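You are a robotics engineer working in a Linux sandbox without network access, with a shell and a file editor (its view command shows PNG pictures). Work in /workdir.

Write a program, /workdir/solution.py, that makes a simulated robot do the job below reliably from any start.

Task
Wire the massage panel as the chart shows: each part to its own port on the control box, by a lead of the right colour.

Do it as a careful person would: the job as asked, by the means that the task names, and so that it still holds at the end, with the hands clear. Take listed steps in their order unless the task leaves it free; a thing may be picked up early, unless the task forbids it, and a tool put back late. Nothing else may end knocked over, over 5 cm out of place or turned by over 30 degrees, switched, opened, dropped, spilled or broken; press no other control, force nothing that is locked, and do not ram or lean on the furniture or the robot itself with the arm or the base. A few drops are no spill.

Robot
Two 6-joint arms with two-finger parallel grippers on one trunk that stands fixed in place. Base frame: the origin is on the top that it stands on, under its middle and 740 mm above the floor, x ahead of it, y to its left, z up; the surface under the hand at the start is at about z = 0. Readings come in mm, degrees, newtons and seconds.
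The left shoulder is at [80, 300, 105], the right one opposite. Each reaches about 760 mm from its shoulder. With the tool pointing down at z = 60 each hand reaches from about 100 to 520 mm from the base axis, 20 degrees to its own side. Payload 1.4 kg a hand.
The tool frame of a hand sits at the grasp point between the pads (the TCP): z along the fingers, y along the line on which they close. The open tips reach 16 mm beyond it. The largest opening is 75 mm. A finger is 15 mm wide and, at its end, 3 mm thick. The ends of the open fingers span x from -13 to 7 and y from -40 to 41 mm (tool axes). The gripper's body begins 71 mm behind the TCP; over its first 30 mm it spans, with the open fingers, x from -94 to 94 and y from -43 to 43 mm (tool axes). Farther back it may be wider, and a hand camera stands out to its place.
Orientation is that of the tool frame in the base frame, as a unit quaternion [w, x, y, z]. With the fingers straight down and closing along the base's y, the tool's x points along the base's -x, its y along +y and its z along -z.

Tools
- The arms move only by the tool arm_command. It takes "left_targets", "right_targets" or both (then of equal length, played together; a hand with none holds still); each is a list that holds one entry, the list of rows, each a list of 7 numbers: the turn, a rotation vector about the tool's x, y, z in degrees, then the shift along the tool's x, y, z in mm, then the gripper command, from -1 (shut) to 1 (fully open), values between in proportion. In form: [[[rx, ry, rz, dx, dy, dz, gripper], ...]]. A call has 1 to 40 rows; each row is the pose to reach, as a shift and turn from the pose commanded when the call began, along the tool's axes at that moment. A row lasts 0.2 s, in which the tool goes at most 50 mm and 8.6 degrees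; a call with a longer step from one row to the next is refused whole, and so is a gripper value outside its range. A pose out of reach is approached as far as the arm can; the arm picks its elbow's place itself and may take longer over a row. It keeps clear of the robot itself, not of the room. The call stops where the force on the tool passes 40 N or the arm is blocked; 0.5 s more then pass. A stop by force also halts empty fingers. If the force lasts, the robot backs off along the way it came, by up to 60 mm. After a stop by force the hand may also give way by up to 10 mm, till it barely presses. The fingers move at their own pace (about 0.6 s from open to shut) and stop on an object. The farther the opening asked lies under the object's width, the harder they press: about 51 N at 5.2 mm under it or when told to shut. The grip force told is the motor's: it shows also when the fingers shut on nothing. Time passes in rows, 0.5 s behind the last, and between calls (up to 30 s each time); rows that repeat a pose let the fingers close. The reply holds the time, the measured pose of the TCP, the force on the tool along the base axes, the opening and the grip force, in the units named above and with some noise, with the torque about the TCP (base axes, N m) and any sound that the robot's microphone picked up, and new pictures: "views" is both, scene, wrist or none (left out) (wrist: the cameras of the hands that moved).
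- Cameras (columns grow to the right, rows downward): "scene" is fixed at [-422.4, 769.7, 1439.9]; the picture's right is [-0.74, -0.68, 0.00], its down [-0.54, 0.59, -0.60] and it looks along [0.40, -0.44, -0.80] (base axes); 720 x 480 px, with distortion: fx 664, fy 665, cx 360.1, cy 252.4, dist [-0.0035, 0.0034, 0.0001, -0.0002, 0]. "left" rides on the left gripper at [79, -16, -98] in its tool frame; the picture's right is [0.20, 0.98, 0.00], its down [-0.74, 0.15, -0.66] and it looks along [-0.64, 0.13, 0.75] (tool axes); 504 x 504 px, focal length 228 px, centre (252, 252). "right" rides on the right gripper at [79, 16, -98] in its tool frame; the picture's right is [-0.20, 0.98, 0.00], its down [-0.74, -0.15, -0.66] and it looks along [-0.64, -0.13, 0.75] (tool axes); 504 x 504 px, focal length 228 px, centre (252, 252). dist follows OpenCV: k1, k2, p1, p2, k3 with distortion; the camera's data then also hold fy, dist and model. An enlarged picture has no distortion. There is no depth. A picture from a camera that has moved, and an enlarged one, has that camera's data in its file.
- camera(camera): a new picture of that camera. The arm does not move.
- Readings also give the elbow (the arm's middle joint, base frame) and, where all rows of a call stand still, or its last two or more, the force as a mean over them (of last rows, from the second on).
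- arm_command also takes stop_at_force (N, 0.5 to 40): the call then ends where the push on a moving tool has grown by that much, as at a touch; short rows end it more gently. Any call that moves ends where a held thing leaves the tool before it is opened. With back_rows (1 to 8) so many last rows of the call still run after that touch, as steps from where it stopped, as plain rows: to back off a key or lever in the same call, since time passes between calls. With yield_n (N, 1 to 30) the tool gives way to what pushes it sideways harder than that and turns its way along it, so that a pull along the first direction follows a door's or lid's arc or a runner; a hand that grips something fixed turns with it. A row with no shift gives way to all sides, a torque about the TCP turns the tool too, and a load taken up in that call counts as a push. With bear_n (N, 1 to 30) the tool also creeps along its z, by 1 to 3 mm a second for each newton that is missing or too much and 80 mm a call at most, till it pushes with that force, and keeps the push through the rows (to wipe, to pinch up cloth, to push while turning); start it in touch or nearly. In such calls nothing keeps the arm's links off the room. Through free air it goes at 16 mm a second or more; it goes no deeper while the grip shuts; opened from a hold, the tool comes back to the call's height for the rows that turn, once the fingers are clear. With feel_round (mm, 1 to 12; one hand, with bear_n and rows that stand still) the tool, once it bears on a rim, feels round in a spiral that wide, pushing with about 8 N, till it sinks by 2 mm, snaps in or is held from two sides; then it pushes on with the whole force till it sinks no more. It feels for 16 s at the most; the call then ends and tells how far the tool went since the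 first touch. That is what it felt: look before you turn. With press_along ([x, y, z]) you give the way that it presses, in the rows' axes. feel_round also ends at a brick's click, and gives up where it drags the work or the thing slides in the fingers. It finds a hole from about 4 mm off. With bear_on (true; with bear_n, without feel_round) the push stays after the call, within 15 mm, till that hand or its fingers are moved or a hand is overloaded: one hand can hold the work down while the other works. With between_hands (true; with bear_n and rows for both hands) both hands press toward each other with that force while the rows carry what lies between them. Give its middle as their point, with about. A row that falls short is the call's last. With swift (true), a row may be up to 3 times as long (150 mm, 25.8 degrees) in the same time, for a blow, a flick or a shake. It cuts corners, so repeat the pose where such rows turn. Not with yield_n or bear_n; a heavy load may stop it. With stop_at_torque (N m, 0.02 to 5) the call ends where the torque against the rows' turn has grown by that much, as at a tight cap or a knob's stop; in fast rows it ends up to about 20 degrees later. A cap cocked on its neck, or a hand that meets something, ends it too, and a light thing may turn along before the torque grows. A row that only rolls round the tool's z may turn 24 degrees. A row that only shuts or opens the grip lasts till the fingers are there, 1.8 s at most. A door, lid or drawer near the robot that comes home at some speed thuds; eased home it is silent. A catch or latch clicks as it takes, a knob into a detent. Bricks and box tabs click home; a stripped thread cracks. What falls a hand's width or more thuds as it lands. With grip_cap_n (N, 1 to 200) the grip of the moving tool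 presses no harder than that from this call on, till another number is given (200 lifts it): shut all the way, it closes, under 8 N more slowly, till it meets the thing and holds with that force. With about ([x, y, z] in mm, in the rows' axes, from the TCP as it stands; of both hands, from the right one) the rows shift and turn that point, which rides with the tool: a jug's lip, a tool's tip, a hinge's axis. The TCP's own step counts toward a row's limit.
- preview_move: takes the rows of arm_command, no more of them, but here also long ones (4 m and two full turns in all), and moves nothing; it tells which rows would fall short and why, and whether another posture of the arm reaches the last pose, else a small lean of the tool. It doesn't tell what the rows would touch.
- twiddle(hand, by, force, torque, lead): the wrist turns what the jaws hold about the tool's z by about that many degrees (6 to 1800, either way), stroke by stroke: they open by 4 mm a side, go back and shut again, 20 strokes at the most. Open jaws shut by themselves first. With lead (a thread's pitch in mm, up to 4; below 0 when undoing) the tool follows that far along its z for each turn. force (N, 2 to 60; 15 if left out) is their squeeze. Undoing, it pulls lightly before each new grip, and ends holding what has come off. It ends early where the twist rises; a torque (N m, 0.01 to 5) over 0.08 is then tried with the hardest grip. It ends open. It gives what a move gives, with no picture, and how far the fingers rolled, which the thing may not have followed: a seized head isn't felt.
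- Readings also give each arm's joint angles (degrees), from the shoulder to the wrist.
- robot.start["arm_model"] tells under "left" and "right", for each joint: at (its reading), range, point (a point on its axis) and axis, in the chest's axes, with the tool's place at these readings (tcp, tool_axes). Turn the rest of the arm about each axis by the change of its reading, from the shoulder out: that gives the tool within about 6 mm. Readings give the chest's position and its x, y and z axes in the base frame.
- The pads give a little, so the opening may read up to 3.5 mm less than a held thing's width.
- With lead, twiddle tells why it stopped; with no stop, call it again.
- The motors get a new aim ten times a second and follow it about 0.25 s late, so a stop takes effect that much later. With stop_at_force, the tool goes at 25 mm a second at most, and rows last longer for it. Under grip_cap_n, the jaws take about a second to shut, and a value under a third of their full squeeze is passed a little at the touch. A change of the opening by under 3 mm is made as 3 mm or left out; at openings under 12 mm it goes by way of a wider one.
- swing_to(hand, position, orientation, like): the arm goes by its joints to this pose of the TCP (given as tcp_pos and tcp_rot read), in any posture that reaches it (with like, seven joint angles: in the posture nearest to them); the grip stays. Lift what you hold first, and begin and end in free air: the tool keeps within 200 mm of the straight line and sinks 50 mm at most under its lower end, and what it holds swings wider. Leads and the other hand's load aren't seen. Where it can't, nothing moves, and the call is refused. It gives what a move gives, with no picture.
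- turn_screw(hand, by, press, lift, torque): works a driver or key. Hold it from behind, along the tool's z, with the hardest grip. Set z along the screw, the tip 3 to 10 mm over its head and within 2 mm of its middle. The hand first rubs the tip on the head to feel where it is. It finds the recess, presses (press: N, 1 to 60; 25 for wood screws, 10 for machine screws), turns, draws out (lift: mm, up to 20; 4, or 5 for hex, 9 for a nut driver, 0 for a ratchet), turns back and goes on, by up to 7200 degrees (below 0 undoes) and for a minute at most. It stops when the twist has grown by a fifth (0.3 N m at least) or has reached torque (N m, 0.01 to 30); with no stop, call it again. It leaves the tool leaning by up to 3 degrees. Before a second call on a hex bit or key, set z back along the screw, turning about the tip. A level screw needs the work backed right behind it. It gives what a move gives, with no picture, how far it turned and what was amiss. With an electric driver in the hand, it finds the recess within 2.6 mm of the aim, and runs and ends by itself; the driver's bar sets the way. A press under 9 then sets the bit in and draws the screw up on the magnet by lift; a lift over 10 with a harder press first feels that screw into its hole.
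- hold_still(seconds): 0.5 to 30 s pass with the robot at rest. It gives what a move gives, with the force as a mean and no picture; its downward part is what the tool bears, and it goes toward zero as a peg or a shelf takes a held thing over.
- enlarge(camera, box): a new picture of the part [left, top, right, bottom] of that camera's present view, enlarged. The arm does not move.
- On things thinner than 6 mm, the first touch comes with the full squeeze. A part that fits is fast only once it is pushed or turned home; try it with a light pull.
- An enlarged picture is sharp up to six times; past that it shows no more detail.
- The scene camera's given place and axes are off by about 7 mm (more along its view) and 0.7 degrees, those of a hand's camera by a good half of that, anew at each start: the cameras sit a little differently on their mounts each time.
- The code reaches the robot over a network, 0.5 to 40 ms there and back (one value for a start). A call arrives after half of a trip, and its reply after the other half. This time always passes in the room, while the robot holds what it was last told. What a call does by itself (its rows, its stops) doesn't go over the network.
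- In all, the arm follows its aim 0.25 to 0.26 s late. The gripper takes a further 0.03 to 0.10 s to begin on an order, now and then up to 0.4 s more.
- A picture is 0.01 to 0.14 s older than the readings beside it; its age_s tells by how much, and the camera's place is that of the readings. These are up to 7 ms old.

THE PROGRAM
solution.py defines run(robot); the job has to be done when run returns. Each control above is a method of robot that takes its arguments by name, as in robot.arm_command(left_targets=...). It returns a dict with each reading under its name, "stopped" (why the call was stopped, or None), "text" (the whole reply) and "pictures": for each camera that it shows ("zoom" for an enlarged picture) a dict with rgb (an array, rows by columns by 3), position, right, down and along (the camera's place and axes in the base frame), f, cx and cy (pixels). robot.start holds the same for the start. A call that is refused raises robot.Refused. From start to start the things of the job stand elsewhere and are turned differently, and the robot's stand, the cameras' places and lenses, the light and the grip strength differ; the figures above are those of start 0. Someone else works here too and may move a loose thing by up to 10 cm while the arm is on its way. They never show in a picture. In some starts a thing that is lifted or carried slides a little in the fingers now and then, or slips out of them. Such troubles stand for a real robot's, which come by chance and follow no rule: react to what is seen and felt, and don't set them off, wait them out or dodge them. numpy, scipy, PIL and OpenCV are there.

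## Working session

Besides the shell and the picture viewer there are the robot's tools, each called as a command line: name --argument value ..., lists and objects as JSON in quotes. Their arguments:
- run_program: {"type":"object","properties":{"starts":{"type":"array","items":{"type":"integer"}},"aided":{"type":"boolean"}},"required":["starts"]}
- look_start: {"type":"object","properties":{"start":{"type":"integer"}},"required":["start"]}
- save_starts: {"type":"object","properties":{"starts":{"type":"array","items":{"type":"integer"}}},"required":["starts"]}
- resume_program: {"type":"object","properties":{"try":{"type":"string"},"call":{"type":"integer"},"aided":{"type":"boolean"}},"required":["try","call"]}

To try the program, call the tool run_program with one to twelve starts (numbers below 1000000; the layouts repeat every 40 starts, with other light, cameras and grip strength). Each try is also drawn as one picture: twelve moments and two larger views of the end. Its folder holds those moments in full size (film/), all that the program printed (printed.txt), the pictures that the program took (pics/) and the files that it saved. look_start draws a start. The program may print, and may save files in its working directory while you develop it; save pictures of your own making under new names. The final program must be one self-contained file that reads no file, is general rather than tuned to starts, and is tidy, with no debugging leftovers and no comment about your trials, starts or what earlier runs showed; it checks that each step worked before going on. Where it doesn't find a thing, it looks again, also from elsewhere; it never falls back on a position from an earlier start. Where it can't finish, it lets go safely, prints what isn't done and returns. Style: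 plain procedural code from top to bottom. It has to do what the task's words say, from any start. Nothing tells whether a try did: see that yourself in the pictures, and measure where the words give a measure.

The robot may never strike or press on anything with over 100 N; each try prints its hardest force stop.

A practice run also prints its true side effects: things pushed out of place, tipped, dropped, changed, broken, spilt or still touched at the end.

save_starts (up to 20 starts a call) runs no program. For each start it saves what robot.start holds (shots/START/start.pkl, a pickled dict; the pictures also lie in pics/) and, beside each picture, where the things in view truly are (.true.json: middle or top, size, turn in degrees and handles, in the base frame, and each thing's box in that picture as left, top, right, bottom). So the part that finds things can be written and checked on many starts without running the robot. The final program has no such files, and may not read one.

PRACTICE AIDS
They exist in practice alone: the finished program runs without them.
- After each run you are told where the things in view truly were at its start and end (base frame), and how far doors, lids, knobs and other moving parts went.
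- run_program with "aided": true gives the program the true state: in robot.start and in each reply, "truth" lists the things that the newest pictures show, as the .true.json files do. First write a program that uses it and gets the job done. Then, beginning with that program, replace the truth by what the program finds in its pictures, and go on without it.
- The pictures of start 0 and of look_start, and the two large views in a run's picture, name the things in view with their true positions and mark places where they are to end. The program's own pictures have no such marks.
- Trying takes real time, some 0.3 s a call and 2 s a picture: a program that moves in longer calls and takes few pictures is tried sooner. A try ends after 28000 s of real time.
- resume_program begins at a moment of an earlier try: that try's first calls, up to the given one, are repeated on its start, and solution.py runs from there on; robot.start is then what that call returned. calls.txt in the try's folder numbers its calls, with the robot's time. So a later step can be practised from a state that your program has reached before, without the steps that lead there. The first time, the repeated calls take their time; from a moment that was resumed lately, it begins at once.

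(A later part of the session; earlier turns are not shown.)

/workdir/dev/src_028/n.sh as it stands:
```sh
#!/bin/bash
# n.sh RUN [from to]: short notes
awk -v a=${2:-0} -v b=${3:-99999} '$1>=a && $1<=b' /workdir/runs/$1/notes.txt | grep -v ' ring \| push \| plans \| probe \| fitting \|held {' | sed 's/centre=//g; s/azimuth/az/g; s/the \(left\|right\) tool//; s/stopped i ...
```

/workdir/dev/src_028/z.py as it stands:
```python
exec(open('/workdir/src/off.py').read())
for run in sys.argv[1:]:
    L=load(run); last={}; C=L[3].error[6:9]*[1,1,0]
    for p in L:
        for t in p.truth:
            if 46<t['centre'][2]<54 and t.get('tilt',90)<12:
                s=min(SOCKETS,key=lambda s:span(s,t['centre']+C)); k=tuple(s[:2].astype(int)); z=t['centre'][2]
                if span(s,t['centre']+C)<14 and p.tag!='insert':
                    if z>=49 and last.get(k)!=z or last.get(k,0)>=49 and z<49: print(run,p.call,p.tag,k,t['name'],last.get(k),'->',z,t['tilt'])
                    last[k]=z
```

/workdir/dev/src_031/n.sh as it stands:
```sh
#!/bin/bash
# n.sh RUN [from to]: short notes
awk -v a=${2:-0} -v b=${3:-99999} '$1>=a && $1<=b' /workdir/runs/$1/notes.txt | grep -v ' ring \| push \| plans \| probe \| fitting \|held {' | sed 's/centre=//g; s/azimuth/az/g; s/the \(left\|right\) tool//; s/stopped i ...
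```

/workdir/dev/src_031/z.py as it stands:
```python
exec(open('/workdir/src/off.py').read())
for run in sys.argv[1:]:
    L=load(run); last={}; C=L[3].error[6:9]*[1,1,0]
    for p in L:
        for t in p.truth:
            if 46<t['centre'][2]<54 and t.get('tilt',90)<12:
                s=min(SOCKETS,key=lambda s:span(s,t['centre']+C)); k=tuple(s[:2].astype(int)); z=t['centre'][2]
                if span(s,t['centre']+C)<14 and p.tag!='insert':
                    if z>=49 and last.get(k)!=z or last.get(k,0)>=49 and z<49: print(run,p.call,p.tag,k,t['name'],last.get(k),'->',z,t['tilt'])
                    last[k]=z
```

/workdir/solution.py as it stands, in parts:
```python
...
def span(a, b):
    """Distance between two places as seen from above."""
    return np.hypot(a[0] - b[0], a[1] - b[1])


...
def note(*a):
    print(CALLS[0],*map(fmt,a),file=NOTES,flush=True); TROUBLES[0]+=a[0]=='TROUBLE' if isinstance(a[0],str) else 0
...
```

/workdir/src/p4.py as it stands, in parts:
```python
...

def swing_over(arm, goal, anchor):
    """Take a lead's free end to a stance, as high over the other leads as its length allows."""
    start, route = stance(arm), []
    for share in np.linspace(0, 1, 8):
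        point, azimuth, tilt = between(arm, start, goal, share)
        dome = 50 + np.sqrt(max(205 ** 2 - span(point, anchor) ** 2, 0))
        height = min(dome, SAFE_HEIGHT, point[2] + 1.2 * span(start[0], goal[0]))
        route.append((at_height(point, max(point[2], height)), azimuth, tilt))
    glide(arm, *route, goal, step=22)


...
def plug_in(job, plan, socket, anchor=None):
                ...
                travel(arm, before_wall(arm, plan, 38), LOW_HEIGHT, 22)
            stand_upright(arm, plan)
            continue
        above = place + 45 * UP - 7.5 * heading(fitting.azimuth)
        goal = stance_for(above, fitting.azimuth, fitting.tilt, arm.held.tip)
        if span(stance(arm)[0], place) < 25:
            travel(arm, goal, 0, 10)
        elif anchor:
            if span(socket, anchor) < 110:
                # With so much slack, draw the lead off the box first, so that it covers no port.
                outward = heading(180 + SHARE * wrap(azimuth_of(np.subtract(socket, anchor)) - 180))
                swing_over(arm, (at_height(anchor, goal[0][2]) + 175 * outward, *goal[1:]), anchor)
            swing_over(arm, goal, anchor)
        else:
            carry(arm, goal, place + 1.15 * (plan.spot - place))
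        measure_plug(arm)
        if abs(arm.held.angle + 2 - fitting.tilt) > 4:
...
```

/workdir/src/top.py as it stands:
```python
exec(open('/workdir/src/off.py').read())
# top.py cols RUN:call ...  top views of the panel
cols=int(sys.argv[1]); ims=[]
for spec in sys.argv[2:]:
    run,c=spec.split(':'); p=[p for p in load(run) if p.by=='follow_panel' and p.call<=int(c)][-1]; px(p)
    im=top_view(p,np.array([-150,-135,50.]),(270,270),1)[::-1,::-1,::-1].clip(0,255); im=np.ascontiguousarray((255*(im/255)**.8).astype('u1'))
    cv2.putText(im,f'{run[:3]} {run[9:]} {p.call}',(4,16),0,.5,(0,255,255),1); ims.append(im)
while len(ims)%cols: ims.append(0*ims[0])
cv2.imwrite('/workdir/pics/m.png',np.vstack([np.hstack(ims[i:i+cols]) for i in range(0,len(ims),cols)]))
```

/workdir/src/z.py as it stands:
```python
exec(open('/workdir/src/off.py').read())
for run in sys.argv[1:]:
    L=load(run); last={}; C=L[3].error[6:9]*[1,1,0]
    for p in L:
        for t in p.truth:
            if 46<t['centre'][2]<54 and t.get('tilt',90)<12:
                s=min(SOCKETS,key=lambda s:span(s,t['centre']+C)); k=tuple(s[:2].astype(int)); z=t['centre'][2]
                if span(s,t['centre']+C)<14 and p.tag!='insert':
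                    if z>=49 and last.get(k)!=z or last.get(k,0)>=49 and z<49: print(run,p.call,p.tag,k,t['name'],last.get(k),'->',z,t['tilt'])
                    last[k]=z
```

run_program --starts '[23,63,103,143,19,59,99,139,29,9,7,4]' --aided true

```text
start 23: the program ran to its end; ended at 355 s after 254 calls; force stops 0; side effects: none; picture: runs/032_start23/film.png
truly, at the start (base frame, mm): grey lead middle [356.0, 606.0, 3.0]; grey plug middle [212.0, 606.0, 6.0], turned -90.0 degrees; grey plug middle [500.0, 606.0, 6.0], turned -90.0 degrees; grey lead middle [356.0, 166.0, 3.0]; grey plug middle [212.0, 166.0, 6.0], turned -90.0 degrees; grey plug middle [500.0, 166.0, 6.0], turned -90.0 degrees; grey lead middle [297.0, 705.0, 3.0]; grey plug middle [154.0, 722.0, 6.0], turned -97.0 degrees; grey plug middle [439.0, 688.0, 6.0], turned -97.0 degrees; grey lead middle [266.0, 58.0, 3.0]; grey plug middle [123.0, 62.0, 6.0], turned -92.0 degrees; grey plug middle [410.0, 54.0, 6.0], turned -92.0 degrees; red lead middle [344.0, 652.0, 3.0]; red plug middle [200.0, 650.0, 6.0], turned -89.0 degrees; red plug middle [488.0, 653.0, 6.0], turned -89.0 degrees; blue lead middle [347.0, 111.0, 3.0]
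truly, at the end (base frame, mm): grey lead middle [356.0, 606.0, 3.0]; grey plug middle [212.0, 606.0, 6.0], turned -90.0 degrees; grey plug middle [500.0, 606.0, 6.0], turned -90.0 degrees; grey lead middle [356.0, 166.0, 3.0]; grey plug middle [212.0, 166.0, 6.0], turned -90.0 degrees; grey plug middle [500.0, 167.0, 6.0], turned -91.0 degrees; grey lead middle [297.0, 705.0, 3.0]; grey plug middle [154.0, 722.0, 6.0], turned -97.0 degrees; grey plug middle [439.0, 688.0, 6.0], turned -97.0 degrees; grey lead middle [266.0, 58.0, 3.0]; grey plug middle [410.0, 54.0, 6.0], turned -92.0 degrees; red lead middle [344.0, 652.0, 3.0]; red plug middle [200.0, 650.0, 6.0], turned -89.0 degrees; red plug middle [488.0, 653.0, 6.0], turned -89.0 degrees; blue lead middle [324.0, 369.0, 88.0]; blue plug middle [356.0, 386.0, 45.0], turned -169.0 degrees
enough

start 63: the program ran to its end; ended at 346 s after 249 calls; force stops 0; side effects: none; picture: runs/032_start63/film.png
truly, at the start (base frame, mm): grey lead middle [356.0, 606.0, 3.0]; grey plug middle [212.0, 606.0, 6.0], turned -90.0 degrees; grey plug middle [500.0, 606.0, 6.0], turned -90.0 degrees; grey lead middle [356.0, 166.0, 3.0]; grey plug middle [212.0, 166.0, 6.0], turned -90.0 degrees; grey plug middle [500.0, 166.0, 6.0], turned -90.0 degrees; grey lead middle [297.0, 705.0, 3.0]; grey plug middle [154.0, 722.0, 6.0], turned -97.0 degrees; grey plug middle [439.0, 688.0, 6.0], turned -97.0 degrees; grey lead middle [266.0, 58.0, 3.0]; grey plug middle [123.0, 62.0, 6.0], turned -92.0 degrees; grey plug middle [410.0, 54.0, 6.0], turned -92.0 degrees; red lead middle [344.0, 652.0, 3.0]; red plug middle [200.0, 650.0, 6.0], turned -89.0 degrees; red plug middle [488.0, 653.0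, 6.0], turned -89.0 degrees; blue lead middle [347.0, 111.0, 3.0]
truly, at the end (base frame, mm): grey lead middle [356.0, 606.0, 3.0]; grey plug middle [212.0, 606.0, 6.0], turned -90.0 degrees; grey plug middle [500.0, 606.0, 6.0], turned -90.0 degrees; grey lead middle [356.0, 167.0, 3.0]; grey plug middle [212.0, 166.0, 6.0], turned -90.0 degrees; grey plug middle [500.0, 166.0, 6.0], turned -91.0 degrees; grey lead middle [297.0, 705.0, 3.0]; grey plug middle [154.0, 722.0, 6.0], turned -97.0 degrees; grey plug middle [439.0, 688.0, 6.0], turned -97.0 degrees; grey lead middle [266.0, 58.0, 3.0]; grey plug middle [410.0, 54.0, 6.0], turned -92.0 degrees; red lead middle [344.0, 652.0, 3.0]; red plug middle [200.0, 650.0, 6.0], turned -89.0 degrees; red plug middle [488.0, 653.0, 6.0], turned -89.0 degrees; blue lead middle [324.0, 368.0, 88.0]; blue plug middle [356.0, 386.0, 45.0], turned -170.0 degrees
enough

start 103: the program ran to its end; ended at 347 s after 254 calls; force stops 0; side effects: none; picture: runs/032_start103/film.png
truly, at the start (base frame, mm): grey lead middle [356.0, 606.0, 3.0]; grey plug middle [212.0, 606.0, 6.0], turned -90.0 degrees; grey plug middle [500.0, 606.0, 6.0], turned -90.0 degrees; grey lead middle [356.0, 166.0, 3.0]; grey plug middle [212.0, 166.0, 6.0], turned -90.0 degrees; grey plug middle [500.0, 166.0, 6.0], turned -90.0 degrees; grey lead middle [297.0, 705.0, 3.0]; grey plug middle [154.0, 722.0, 6.0], turned -97.0 degrees; grey lead middle [266.0, 58.0, 3.0]; grey plug middle [123.0, 62.0, 6.0], turned -92.0 degrees; grey plug middle [410.0, 54.0, 6.0], turned -92.0 degrees; red lead middle [344.0, 652.0, 3.0]; red plug middle [200.0, 650.0, 6.0], turned -89.0 degrees; red plug middle [488.0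, 653.0, 6.0], turned -89.0 degrees; blue lead middle [347.0, 111.0, 3.0]; blue plug middle [201.0, 109.0, 6.0], turned -89.0 degrees
truly, at the end (base frame, mm): grey lead middle [356.0, 606.0, 3.0]; grey plug middle [500.0, 606.0, 6.0], turned -90.0 degrees; grey lead middle [356.0, 166.0, 3.0]; grey plug middle [212.0, 166.0, 6.0], turned -90.0 degrees; grey plug middle [500.0, 167.0, 6.0], turned -91.0 degrees; grey lead middle [297.0, 705.0, 3.0]; grey plug middle [439.0, 688.0, 6.0], turned -97.0 degrees; grey lead middle [266.0, 58.0, 3.0]; grey plug middle [123.0, 62.0, 6.0], turned -92.0 degrees; grey plug middle [410.0, 54.0, 6.0], turned -92.0 degrees; red lead middle [344.0, 652.0, 3.0]; red plug middle [488.0, 653.0, 6.0], turned -89.0 degrees; blue lead middle [324.0, 368.0, 88.0]; blue plug middle [356.0, 386.0, 45.0], turned -169.0 degrees; blue plug middle [280.0, 427.0, 45.0], turned 61.0 degrees; yellow lead middle [348.0, 376.0, 64.0]
enough

start 143: the program ran to its end; ended at 344 s after 251 calls; force stops 0; side effects: none; picture: runs/032_start143/film.png
truly, at the start (base frame, mm): grey lead middle [356.0, 606.0, 3.0]; grey plug middle [212.0, 606.0, 6.0], turned -90.0 degrees; grey plug middle [500.0, 606.0, 6.0], turned -90.0 degrees; grey lead middle [356.0, 166.0, 3.0]; grey plug middle [212.0, 166.0, 6.0], turned -90.0 degrees; grey plug middle [500.0, 166.0, 6.0], turned -90.0 degrees; grey lead middle [297.0, 705.0, 3.0]; grey plug middle [154.0, 722.0, 6.0], turned -97.0 degrees; grey plug middle [439.0, 688.0, 6.0], turned -97.0 degrees; grey lead middle [266.0, 58.0, 3.0]; grey plug middle [123.0, 62.0, 6.0], turned -92.0 degrees; grey plug middle [410.0, 54.0, 6.0], turned -92.0 degrees; red lead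 middle [344.0, 652.0, 3.0]; red plug middle [200.0, 650.0, 6.0], turned -89.0 degrees; red plug middle [488.0, 653.0, 6.0], turned -89.0 degrees; blue lead middle [347.0, 111.0, 3.0]
truly, at the end (base frame, mm): grey lead middle [356.0, 606.0, 3.0]; grey plug middle [212.0, 606.0, 6.0], turned -90.0 degrees; grey plug middle [500.0, 606.0, 6.0], turned -90.0 degrees; grey lead middle [356.0, 167.0, 3.0]; grey plug middle [212.0, 166.0, 6.0], turned -90.0 degrees; grey plug middle [500.0, 167.0, 6.0], turned -91.0 degrees; grey lead middle [297.0, 705.0, 3.0]; grey plug middle [154.0, 722.0, 6.0], turned -97.0 degrees; grey plug middle [439.0, 688.0, 6.0], turned -97.0 degrees; grey lead middle [266.0, 58.0, 3.0]; grey plug middle [410.0, 54.0, 6.0], turned -92.0 degrees; red lead middle [344.0, 652.0, 3.0]; red plug middle [200.0, 650.0, 6.0], turned -89.0 degrees; red plug middle [488.0, 653.0, 6.0], turned -89.0 degrees; blue lead middle [324.0, 369.0, 88.0]; blue plug middle [356.0, 386.0, 45.0], turned -170.0 degrees
enough

start 19: the program ran to its end; ended at 452 s after 321 calls; force stops 0; side effects: none; picture: runs/032_start19/film.png
truly, at the start (base frame, mm): grey lead middle [356.0, 606.0, 3.0]; grey plug middle [212.0, 606.0, 6.0], turned -90.0 degrees; grey plug middle [500.0, 606.0, 6.0], turned -90.0 degrees; grey lead middle [364.0, 164.0, 3.0]; grey plug middle [221.0, 159.0, 6.0], turned -88.0 degrees; grey plug middle [508.0, 168.0, 6.0], turned -88.0 degrees; grey lead middle [379.0, 676.0, 3.0]; grey plug middle [236.0, 688.0, 6.0], turned -95.0 degrees; grey plug middle [522.0, 663.0, 6.0], turned -95.0 degrees; grey lead middle [434.0, 70.0, 3.0]; grey plug middle [293.0, 41.0, 6.0], turned -79.0 degrees;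 grey plug middle [575.0, 98.0, 6.0], turned -79.0 degrees; red lead middle [356.0, 645.0, 3.0]; red plug middle [212.0, 644.0, 6.0], turned -90.0 degrees; red plug middle [500.0, 644.0, 6.0], turned -90.0 degrees; blue lead middle [343.0, 97.0, 3.0]
truly, at the end (base frame, mm): grey lead middle [356.0, 606.0, 3.0]; grey plug middle [212.0, 606.0, 6.0], turned -90.0 degrees; grey plug middle [500.0, 606.0, 6.0], turned -90.0 degrees; grey lead middle [364.0, 165.0, 3.0]; grey plug middle [220.0, 159.0, 6.0], turned -88.0 degrees; grey plug middle [508.0, 168.0, 6.0], turned -90.0 degrees; grey lead middle [379.0, 676.0, 3.0]; grey plug middle [236.0, 688.0, 6.0], turned -95.0 degrees; grey plug middle [522.0, 663.0, 6.0], turned -95.0 degrees; grey lead middle [434.0, 70.0, 3.0]; grey plug middle [293.0, 41.0, 6.0], turned -79.0 degrees; grey plug middle [575.0, 98.0, 6.0], turned -79.0 degrees; red lead middle [356.0, 645.0, 3.0]; red plug middle [212.0, 644.0, 6.0], turned -90.0 degrees; red plug middle [500.0, 644.0, 6.0], turned -90.0 degrees; blue lead middle [320.0, 376.0, 83.0]
HAND: the plug sits badly in the fingers.
HAND: the plug can't be taken where it was seen.
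enough

start 59: the program ran to its end; ended at 330 s after 239 calls; force stops 0; side effects: none; picture: runs/032_start59/film.png
truly, at the start (base frame, mm): grey lead middle [356.0, 606.0, 3.0]; grey plug middle [212.0, 606.0, 6.0], turned -90.0 degrees; grey plug middle [500.0, 606.0, 6.0], turned -90.0 degrees; grey lead middle [364.0, 164.0, 3.0]; grey plug middle [221.0, 159.0, 6.0], turned -88.0 degrees; grey plug middle [508.0, 168.0, 6.0], turned -88.0 degrees; grey lead middle [379.0, 676.0, 3.0]; grey plug middle [236.0, 688.0, 6.0], turned -95.0 degrees; grey plug middle [522.0, 663.0, 6.0], turned -95.0 degrees; grey lead middle [434.0, 70.0, 3.0]; grey plug middle [293.0, 41.0, 6.0], turned -79.0 degrees; grey plug middle [575.0, 98.0, 6.0], turned -79.0 degrees; red lead middle [356.0, 645.0, 3.0]; red plug middle [212.0, 644.0, 6.0], turned -90.0 degrees; red plug middle [500.0, 644.0, 6.0], turned -90.0 degrees; blue lead middle [343.0, 97.0, 3.0]
truly, at the end (base frame, mm): grey lead middle [356.0, 606.0, 3.0]; grey plug middle [212.0, 606.0, 6.0], turned -90.0 degrees; grey plug middle [500.0, 606.0, 6.0], turned -90.0 degrees; grey lead middle [364.0, 163.0, 3.0]; grey plug middle [220.0, 159.0, 6.0], turned -88.0 degrees; grey plug middle [508.0, 168.0, 6.0], turned -89.0 degrees; grey lead middle [379.0, 676.0, 3.0]; grey plug middle [236.0, 688.0, 6.0], turned -95.0 degrees; grey plug middle [522.0, 663.0, 6.0], turned -95.0 degrees; grey lead middle [434.0, 69.0, 3.0]; grey plug middle [293.0, 42.0, 6.0], turned -79.0 degrees; grey plug middle [575.0, 97.0, 6.0], turned -78.0 degrees; red lead middle [356.0, 645.0, 3.0]; red plug middle [212.0, 644.0, 6.0], turned -90.0 degrees; red plug middle [500.0, 644.0, 6.0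], turned -90.0 degrees; blue lead middle [323.0, 368.0, 87.0]
enough

start 99: the program ran to its end; ended at 330 s after 236 calls; force stops 0; side effects: none; picture: runs/032_start99/film.png
truly, at the start (base frame, mm): grey lead middle [356.0, 606.0, 3.0]; grey plug middle [212.0, 606.0, 6.0], turned -90.0 degrees; grey plug middle [500.0, 606.0, 6.0], turned -90.0 degrees; grey lead middle [364.0, 164.0, 3.0]; grey plug middle [221.0, 159.0, 6.0], turned -88.0 degrees; grey plug middle [508.0, 168.0, 6.0], turned -88.0 degrees; grey lead middle [379.0, 676.0, 3.0]; grey plug middle [236.0, 688.0, 6.0], turned -95.0 degrees; grey plug middle [522.0, 663.0, 6.0], turned -95.0 degrees; grey lead middle [434.0, 70.0, 3.0]; grey plug middle [293.0, 41.0, 6.0], turned -79.0 degrees; grey plug middle [575.0, 98.0, 6.0], turned -79.0 degrees; red lead middle [356.0, 645.0, 3.0]; red plug middle [212.0, 644.0, 6.0], turned -90.0 degrees; red plug middle [500.0, 644.0, 6.0], turned -90.0 degrees; blue lead middle [343.0, 97.0, 3.0]
truly, at the end (base frame, mm): grey lead middle [356.0, 606.0, 3.0]; grey plug middle [212.0, 606.0, 6.0], turned -90.0 degrees; grey plug middle [500.0, 606.0, 6.0], turned -90.0 degrees; grey lead middle [364.0, 164.0, 3.0]; grey plug middle [221.0, 159.0, 6.0], turned -88.0 degrees; grey plug middle [508.0, 168.0, 6.0], turned -91.0 degrees; grey lead middle [379.0, 676.0, 3.0]; grey plug middle [236.0, 688.0, 6.0], turned -95.0 degrees; grey plug middle [522.0, 663.0, 6.0], turned -95.0 degrees; grey lead middle [434.0, 70.0, 3.0]; grey plug middle [293.0, 41.0, 6.0], turned -79.0 degrees; grey plug middle [575.0, 98.0, 6.0], turned -79.0 degrees; red lead middle [356.0, 645.0, 3.0]; red plug middle [212.0, 644.0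, 6.0], turned -90.0 degrees; red plug middle [500.0, 644.0, 6.0], turned -90.0 degrees; blue lead middle [323.0, 368.0, 87.0]
enough

start 139: the program ran to its end; ended at 342 s after 238 calls; force stops 0; side effects: none; picture: runs/032_start139/film.png
truly, at the start (base frame, mm): grey lead middle [356.0, 606.0, 3.0]; grey plug middle [212.0, 606.0, 6.0], turned -90.0 degrees; grey plug middle [500.0, 606.0, 6.0], turned -90.0 degrees; grey lead middle [364.0, 164.0, 3.0]; grey plug middle [221.0, 159.0, 6.0], turned -88.0 degrees; grey plug middle [508.0, 168.0, 6.0], turned -88.0 degrees; grey lead middle [379.0, 676.0, 3.0]; grey plug middle [236.0, 688.0, 6.0], turned -95.0 degrees; grey plug middle [522.0, 663.0, 6.0], turned -95.0 degrees; grey lead middle [434.0, 70.0, 3.0]; grey plug middle [293.0, 41.0, 6.0], turned -79.0 degrees; grey plug middle [575.0, 98.0, 6.0], turned -79.0 degrees; red lead middle [356.0, 645.0, 3.0]; red plug middle [212.0, 644.0, 6.0], turned -90.0 degrees; red plug middle [500.0, 644.0, 6.0], turned -90.0 degrees; blue lead middle [343.0, 97.0, 3.0]
truly, at the end (base frame, mm): grey lead middle [356.0, 606.0, 3.0]; grey plug middle [212.0, 606.0, 6.0], turned -90.0 degrees; grey plug middle [500.0, 606.0, 6.0], turned -90.0 degrees; grey lead middle [364.0, 164.0, 3.0]; grey plug middle [221.0, 159.0, 6.0], turned -88.0 degrees; grey plug middle [508.0, 168.0, 6.0], turned -90.0 degrees; grey lead middle [379.0, 676.0, 3.0]; grey plug middle [236.0, 688.0, 6.0], turned -95.0 degrees; grey plug middle [522.0, 663.0, 6.0], turned -95.0 degrees; grey lead middle [434.0, 70.0, 3.0]; grey plug middle [293.0, 41.0, 6.0], turned -79.0 degrees; grey plug middle [575.0, 98.0, 6.0], turned -79.0 degrees; red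 lead middle [356.0, 645.0, 3.0]; red plug middle [212.0, 644.0, 6.0], turned -90.0 degrees; red plug middle [500.0, 644.0, 6.0], turned -90.0 degrees; blue lead middle [325.0, 368.0, 87.0]
enough

start 29: the program ran to its end; ended at 913 s after 614 calls; force stops 0; side effects: none; picture: runs/032_start29/film.png
truly, at the start (base frame, mm): grey lead middle [356.0, 253.0, 3.0]; grey plug middle [500.0, 253.0, 6.0], turned -90.0 degrees; grey lead middle [356.0, -187.0, 3.0]; grey plug middle [212.0, -187.0, 6.0], turned -90.0 degrees; grey plug middle [500.0, -187.0, 6.0], turned -90.0 degrees; grey lead middle [287.0, 357.0, 3.0]; grey plug middle [146.0, 331.0, 6.0], turned -80.0 degrees; grey plug middle [429.0, 382.0, 6.0], turned -80.0 degrees; grey lead middle [308.0, -269.0, 3.0]; grey plug middle [168.0, -242.0, 6.0], turned -107.0 degrees; grey plug middle [451.0, -287.0, 6.0], turned -99.0 degrees; red lead middle [342.0, 291.0, 3.0]; red plug middle [199.0, 292.0, 6.0], turned -91.0 degrees; red plug middle [486.0, 289.0, 6.0], turned -91.0 degrees; blue lead middle [366.0, -224.0, 3.0]; blue plug middle [221.0, -207.0, 6.0], turned -99.0 degrees
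truly, at the end (base frame, mm): grey lead middle [356.0, 246.0, 3.0]; grey plug middle [212.0, 253.0, 6.0], turned -93.0 degrees; grey plug middle [499.0, 253.0, 6.0], turned -86.0 degrees; grey lead middle [354.0, -187.0, 3.0]; grey plug middle [210.0, -187.0, 6.0], turned -91.0 degrees; grey plug middle [498.0, -187.0, 6.0], turned -91.0 degrees; grey lead middle [287.0, 357.0, 3.0]; grey plug middle [146.0, 331.0, 6.0], turned -80.0 degrees; grey plug middle [429.0, 382.0, 6.0], turned -80.0 degrees; grey lead middle [308.0, -269.0, 3.0]; grey plug middle [168.0, -242.0, 6.0], turned -107.0 degrees; grey plug middle [451.0, -287.0, 6.0], turned -99.0 degrees; red lead middle [342.0, 292.0, 3.0]; red plug middle [199.0, 292.0, 6.0], turned -91.0 degrees; red plug middle [486.0, 289.0, 6.0], turned -91.0 degrees; blue lead middle [332.0, 104.0, 64.0]
BATT: the plug is not to be seen in the fingers.
BATT: the plug is not in the fingers.
BATT: the fingers missed the plug.
BATT: the fingers missed the plug.
HAND: stopped in row 6 (right hand): the force on the tool changed by as much as was asked; the commanded pose now lies on the row's line, as far along as the tool got.
enough

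start 9: the program ran to its end; ended at 372 s after 259 calls; force stops 0; side effects: none; picture: runs/032_start9/film.png
truly, at the start (base frame, mm): grey lead middle [391.0, 288.0, 3.0]; grey plug middle [248.0, 288.0, 6.0], turned -90.0 degrees; grey plug middle [535.0, 288.0, 6.0], turned -90.0 degrees; grey lead middle [391.0, -152.0, 3.0]; grey plug middle [248.0, -152.0, 6.0], turned -90.0 degrees; grey plug middle [535.0, -152.0, 6.0], turned -90.0 degrees; grey lead middle [388.0, 384.0, 3.0]; grey plug middle [531.0, 379.0, 6.0], turned -92.0 degrees; grey lead middle [341.0, -247.0, 3.0]; grey plug middle [202.0, -212.0, 6.0], turned -104.0 degrees; grey plug middle [481.0, -282.0, 6.0], turned -104.0 degrees; red lead middle [391.0, 326.0, 3.0]; red plug middle [248.0, 326.0, 6.0], turned -90.0 degrees; red plug middle [535.0, 326.0, 6.0], turned -90.0 degrees; blue lead middle [406.0, -205.0, 3.0]; blue plug middle [260.0, -196.0, 6.0], turned -93.0 degrees
truly, at the end (base frame, mm): grey lead middle [391.0, 288.0, 3.0]; grey plug middle [248.0, 288.0, 6.0], turned -90.0 degrees; grey plug middle [535.0, 288.0, 6.0], turned -90.0 degrees; grey lead middle [391.0, -151.0, 3.0]; grey plug middle [248.0, -152.0, 6.0], turned -90.0 degrees; grey plug middle [535.0, -152.0, 6.0], turned -91.0 degrees; grey lead middle [388.0, 384.0, 3.0]; grey plug middle [531.0, 379.0, 6.0], turned -92.0 degrees; grey lead middle [341.0, -247.0, 3.0]; grey plug middle [202.0, -212.0, 6.0], turned -104.0 degrees; grey plug middle [481.0, -282.0, 6.0], turned -104.0 degrees; red lead middle [391.0, 326.0, 3.0]; red plug middle [535.0, 326.0, 6.0], turned -90.0 degrees; blue lead middle [376.0, 117.0, 70.0]; blue plug middle [391.0, 68.0, 45.0], turned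 -1.0 degrees; blue plug middle [315.0, 108.0, 47.0], turned 63.0 degrees
enough

start 7: the program ran to its end; ended at 382 s after 266 calls; force stops 0; side effects: none; picture: runs/032_start7/film.png
truly, at the start (base frame, mm): grey lead middle [391.0, 288.0, 3.0]; grey plug middle [248.0, 288.0, 6.0], turned -90.0 degrees; grey plug middle [535.0, 288.0, 6.0], turned -90.0 degrees; grey lead middle [391.0, -152.0, 3.0]; grey plug middle [248.0, -152.0, 6.0], turned -90.0 degrees; grey plug middle [535.0, -152.0, 6.0], turned -90.0 degrees; grey lead middle [321.0, 401.0, 3.0]; grey plug middle [465.0, 406.0, 6.0], turned -88.0 degrees; grey lead middle [417.0, -242.0, 3.0]; grey plug middle [276.0, -272.0, 6.0], turned -78.0 degrees; grey plug middle [558.0, -213.0, 6.0], turned -78.0 degrees; red lead middle [391.0, 326.0, 3.0]; red plug middle [248.0, 326.0, 6.0], turned -90.0 degrees; red plug middle [535.0, 326.0, 6.0], turned -90.0 degrees; blue lead middle [391.0, -190.0, 3.0]; blue plug middle [245.0, -190.0, 6.0], turned -90.0 degrees
truly, at the end (base frame, mm): grey lead middle [391.0, 291.0, 3.0]; grey plug middle [248.0, 288.0, 6.0], turned -90.0 degrees; grey plug middle [535.0, 288.0, 6.0], turned -92.0 degrees; grey lead middle [391.0, -152.0, 3.0]; grey plug middle [535.0, -152.0, 6.0], turned -91.0 degrees; grey lead middle [321.0, 401.0, 3.0]; grey plug middle [465.0, 406.0, 6.0], turned -88.0 degrees; grey lead middle [417.0, -242.0, 3.0]; grey plug middle [276.0, -272.0, 6.0], turned -78.0 degrees; grey plug middle [558.0, -213.0, 6.0], turned -78.0 degrees; red lead middle [391.0, 326.0, 3.0]; red plug middle [248.0, 326.0, 6.0], turned -90.0 degrees; red plug middle [535.0, 326.0, 6.0], turned -90.0 degrees; blue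 lead middle [353.0, 99.0, 60.0]; blue plug middle [391.0, 68.0, 45.0], turned 1.0 degrees; blue plug middle [316.0, 108.0, 45.0], turned 62.0 degrees
enough

start 4: the program ran to its end; ended at 382 s after 262 calls; force stops 0; side effects: none; picture: runs/032_start4/film.png
truly, at the start (base frame, mm): grey lead middle [356.0, 253.0, 3.0]; grey plug middle [212.0, 253.0, 6.0], turned -90.0 degrees; grey plug middle [500.0, 253.0, 6.0], turned -90.0 degrees; grey lead middle [356.0, -187.0, 3.0]; grey plug middle [500.0, -187.0, 6.0], turned -90.0 degrees; grey lead middle [436.0, 352.0, 3.0]; grey plug middle [292.0, 356.0, 6.0], turned -89.0 degrees; grey plug middle [579.0, 352.0, 6.0], turned -85.0 degrees; grey lead middle [337.0, -269.0, 3.0]; grey plug middle [193.0, -271.0, 6.0], turned -89.0 degrees; grey plug middle [481.0, -267.0, 6.0], turned -89.0 degrees; red lead middle [323.0, 325.0, 3.0]; red plug middle [183.0, 292.0, 6.0], turned -76.0 degrees; red plug middle [462.0, 361.0, 6.0], turned -73.0 degrees; blue lead middle [367.0, -228.0, 3.0]; blue plug middle [221.0, -234.0, 6.0], turned -88.0 degrees
truly, at the end (base frame, mm): grey lead middle [356.0, 257.0, 3.0]; grey plug middle [212.0, 253.0, 6.0], turned -90.0 degrees; grey plug middle [499.0, 253.0, 6.0], turned -94.0 degrees; grey lead middle [356.0, -187.0, 3.0]; grey plug middle [212.0, -187.0, 6.0], turned -90.0 degrees; grey plug middle [500.0, -187.0, 6.0], turned -91.0 degrees; grey lead middle [436.0, 352.0, 3.0]; grey plug middle [292.0, 356.0, 6.0], turned -89.0 degrees; grey plug middle [579.0, 352.0, 6.0], turned -85.0 degrees; grey lead middle [337.0, -269.0, 3.0]; grey plug middle [193.0, -271.0, 6.0], turned -89.0 degrees; grey plug middle [481.0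, -267.0, 6.0], turned -89.0 degrees; red lead middle [323.0, 325.0, 3.0]; red plug middle [183.0, 292.0, 6.0], turned -76.0 degrees; red plug middle [462.0, 361.0, 6.0], turned -73.0 degrees; blue lead middle [316.0, 55.0, 64.0]
enough
```

```bash
cd /workdir/src; pn(){ c=$(grep -m1 "===== $2 0" /workdir/runs/$1/notes.txt | cut -d' ' -f1); echo $1:$c; }; R="23 63 103 143 19 59 99 139 29 9 7 4"; for s in $R; do echo -n "$s:$(grep SHARE /workdir/runs/032_start$s/notes.txt | cut -d' ' -f3) "; done; python3 top.py 6 $(for s in $R; do pn 032_start$s HAND; done) $(for s in $R; do pn 032_start$s M1; done); python3 z.py $(ls /workdir/runs | grep ^032); echo; ./n.sh 032_start29 40 470 | grep -v " rim \| look \| panel" | cut -c1-170 | head -70
```

```text
23:0.55 63:0.55 103:1.00 143:1.00 19:0.55 59:1.00 99:1.00 139:0.55 29:0.55 9:1.00 7:1.00 4:0.55 
47 ===== BATT 0 t 73.4
55 pick {(-155.9 -109.8 5.8) az=265.4 pitch=-0.70 roll=0 fit=1.01} {cost=20.0 point=(-155.3 -102.8 5.7) az=265.4 tilt=5 gap=28.0 back=7}
61   gap 11.0 53.3
64 wall [(-80.0 -122.0 36.0) 270]
90   hop 0 aim (0.0 7.5 -1.5) tip (-1.2 6.2 3.0) miss (0.2 -10.9) [-0.30 -2.2 14.8]
93   hop 1 aim (0.2 -3.4 -1.5) tip (-0.2 -4.2 -0.1) miss (0.0 1.6) [1.20 0.70 8.7]
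94 [heard: snap]
94   feel (-1.6 0.2 -7.9) [-3.2 -4.8 25.7] True
95   eased (-1.2 0.6 -4.6) [-2.0 -3.0 5.3]
98 ===== BATT 1 t 148.9
102 free {(-38.5 247.0 6.2) az=56.0 pitch=-0.35 roll=0 fit=0.99} left {wall=[(-80.0 122.0 36.0) 90] az=-135.0 tilt=17 cost=54.0}
105 pick {(-41.1 244.7 6.4) az=52.9 pitch=3.4 roll=0 fit=1.02} {cost=5.0 point=(-45.3 239.1 6.8) az=52.9 tilt=-10 gap=28.0 back=7}
110   gap 11.2 52.9
213 TROUBLE the plug is not to be seen in the fingers
225 ===== BATT 1 t 307.2
248 free None None None
255 [heard: pop]
268 ===== BATT 0 t 395.9
277 pick {(-188.0 -0.2 6.6) az=326.8 pitch=-2.3 roll=0 fit=0.99} {cost=40.0 point=(-193.8 3.7 6.3) az=346.8 tilt=-15 gap=28.0 back=7}
282   gap 11.0 53.0
285 wall [(-91.5 125.1 36.0) 60]
308   short [n: row 1 (row 1: joint 4 at its end (1 is at the shoulder); short by 25.0 mm and 2.0 degrees)] carry
316   hop 0 aim (0.0 -7.5 -3.2) tip (-1.6 -7.2 1.3) miss (1.2 11.3) [-0.40 1.10 14.0]
319   hop 1 aim (1.2 3.8 -3.2) tip (0.6 3.6 -1.0) miss (-0.0 -0.0) [0.30 0.90 4.0]
320 [heard: snap]
320   feel (-2.0 -0.8 -10.6) [-2.6 4.4 25.4] True
321   eased (-1.1 -0.9 -7.0) [-2.2 1.7 4.9]
324 ===== BATT 1 t 485.5
332  side {(-12.4 -90.2 27.3) az=331.6 pitch=49.5 roll=0 fit=0.85} {(-11.2 -84.3 24.8) az=314.6 pitch=37.6 roll=0 fit=0.91}
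332 free {(-11.2 -84.3 24.8) az=314.6 pitch=37.6 roll=0 fit=0.91} right {wall=[(-80.0 -122.0 36.0) 270] az=-135.0 tilt=17 cost=58.4}
335 pick {(-9.5 -82.2 23.2) az=311.3 pitch=33.3 roll=45 fit=0.91} {cost=113.0 point=(-11.1 -80.3 24.8) az=291.3 tilt=10 gap=28.0 back=3}
341   gap 10.8 53.0
379   hop 0 aim (5.3 5.3 -2.2) tip (10.7 10.8 2.3) miss (-13.6 -12.9) [-0.40 -1.40 7.5]
382   hop 1 aim (-8.3 -7.6 -2.2) tip (-6.0 -5.9 0.8) miss (3.3 4.3) [-0.40 0.00 7.1]
385   hop 2 aim (-5.7 -4.2 -2.2) tip (-4.8 -4.6 -0.3) miss (2.9 3.8) [-0.20 -0.20 7.0]
386 STOP  3 (right hand): the held thing left the tool; the commanded pose is now the measured one
386   feel (2.9 -0.2 -7.5) [-0.10 -0.90 -0.50] False
387   feel (2.1 -2.7 -22.4) [-6.3 -8.8 31.0] False
388   eased (2.8 -1.3 -16.4) [-1.10 -2.2 2.0]
388 TROUBLE the plug is not in the fingers
395 ===== BATT 1 t 593.0
399  side {(-87.8 -32.9 43.8) az=205.9 pitch=15.6 roll=0 fit=0.97} {(-87.7 -32.6 47.2) az=213.0 pitch=30.6 roll=0 fit=0.98}
399 free {(-87.7 -32.6 47.2) az=213.0 pitch=30.6 roll=0 fit=0.98} left {wall=[(-63.7 -128.7 36.0) 225] az=-135.0 tilt=17 cost=28.9}
402 pick {(-89.9 -31.3 49.6) az=220.6 pitch=39.0 roll=0 fit=0.95} {cost=0.00 point=(-85.8 -27.8 54.0) az=220.6 tilt=-15 gap=28.0 back=7}
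408   gap 0.00 41.5
408 TROUBLE the fingers missed the plug
414 ===== BATT 1 t 622.2
418  side {(-96.1 -45.2 48.9) az=236.3 pitch=36.7 roll=0 fit=0.87} {(-95.9 -45.0 49.9) az=237.5 pitch=35.8 roll=45 fit=0.97}
418 free {(-95.9 -45.0 49.9) az=237.5 pitch=35.8 roll=45 fit=0.97} left {wall=[(-63.7 -128.7 36.0) 225] az=-135.0 tilt=17 cost=28.9}
421 pick {(-96.7 -44.7 49.7) az=234.3 pitch=33.1 roll=0 fit=0.85} {cost=0.00 point=(-93.3 -39.9 53.5) az=234.3 tilt=-15 gap=28.0 back=7}
427   gap 0.00 40.7
427 TROUBLE the fingers missed the plug
433 ===== BATT 1 t 650.9
435 free {(-102.3 -54.5 42.0) az=252.0 pitch=-0.14 roll=0 fit=1.09} left {wall=[(-63.7 -128.7 36.0) 225] az=-135.0 tilt=17 cost=28.9}
438 pick {(-102.9 -53.0 42.0) az=252.7 pitch=0.25 roll=0 fit=1.06} {cost=0.00 point=(-100.8 -46.4 42.1) az=252.7 tilt=-15 gap=28.0 back=7}
445   gap 10.8 52.1
446   REGRIP
451   gap 10.8 52.8
```

View /workdir/pics/m.png

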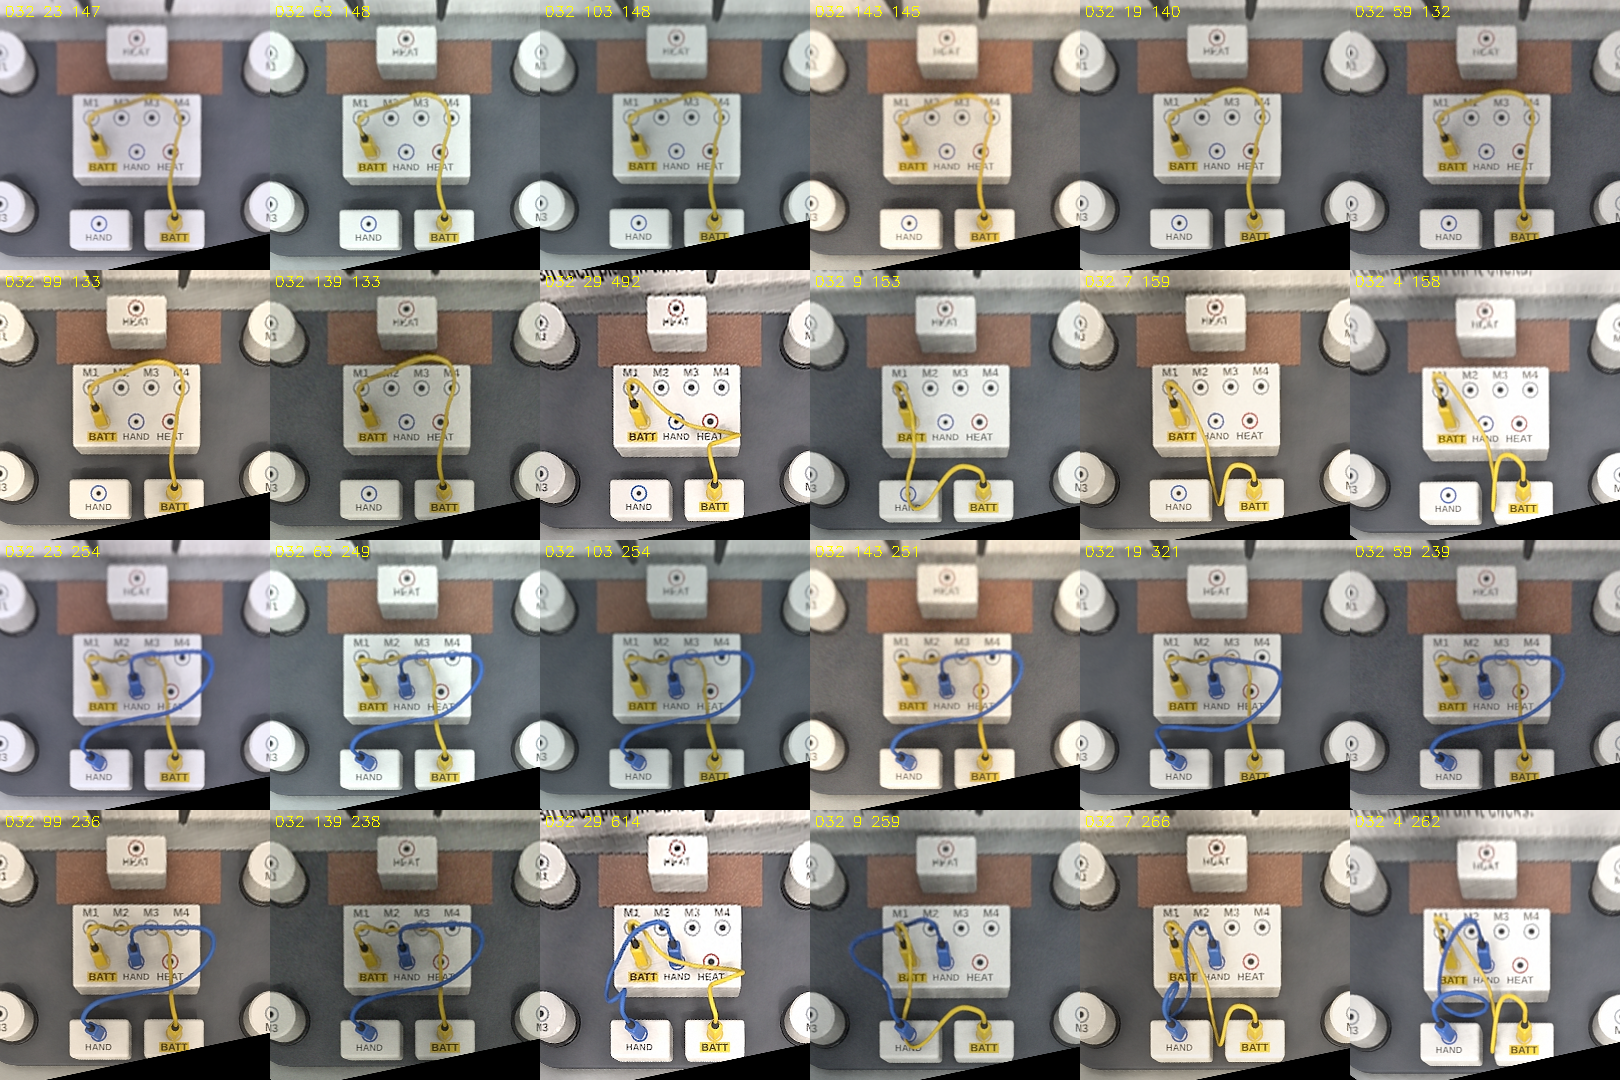

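```bash
cd /workdir/src; python3 - <<'E'
s=open('p4.py').read()
i=s.index("            if span(socket, anchor) < 110:"); j=s.index("            swing_over(arm, goal, anchor)",i)
s=s[:i]+s[j:]
open('p4.py','w').write(s)
E
diff p4.py ../dev/src_031/p4.py; UPTO=HAND LIMIT=3 ./mk 0; rm -rf /workdir/dev/var; mkdir /workdir/dev/var; cat >> ../solution.py <<'E'
import os,random
def choose():
    for k in range(12):
        try: os.mkdir(f'/workdir/dev/var/{k}'); return k%6
        except FileExistsError: pass
        except OSError: break
    return random.SystemRandom().randrange(6)
V=[None]
_run3=run
def run(robot):
    V[0]=choose(); note('VARIANT',V[0]); _run3(robot)
_pi=plug_in
def plug_in(job,plan,socket,anchor=None):
    v=V[0]
    if anchor and v<4: plan.azimuth+=(-90,-45,45,85)[v]
    if not anchor and v==4: plan.spot[:2]=(-110,-165)
    if not anchor and v==5: plan.azimuth=135
    return _pi(job,plan,socket,anchor)
E
```

```text
318,319c318
<     pairs = [(plug, arm) for plug in plugs for arm in job.arms]
<     for plug, arm in sorted(pairs, key=lambda pair: -span(pair[0].centre, base_of(pair[1])) - 100 * pair[0].fit):
---
>     for plug, arm in ((plug, arm) for plug in sorted(plugs, key=lambda plug: -plug.fit) for arm in job.arms):
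```

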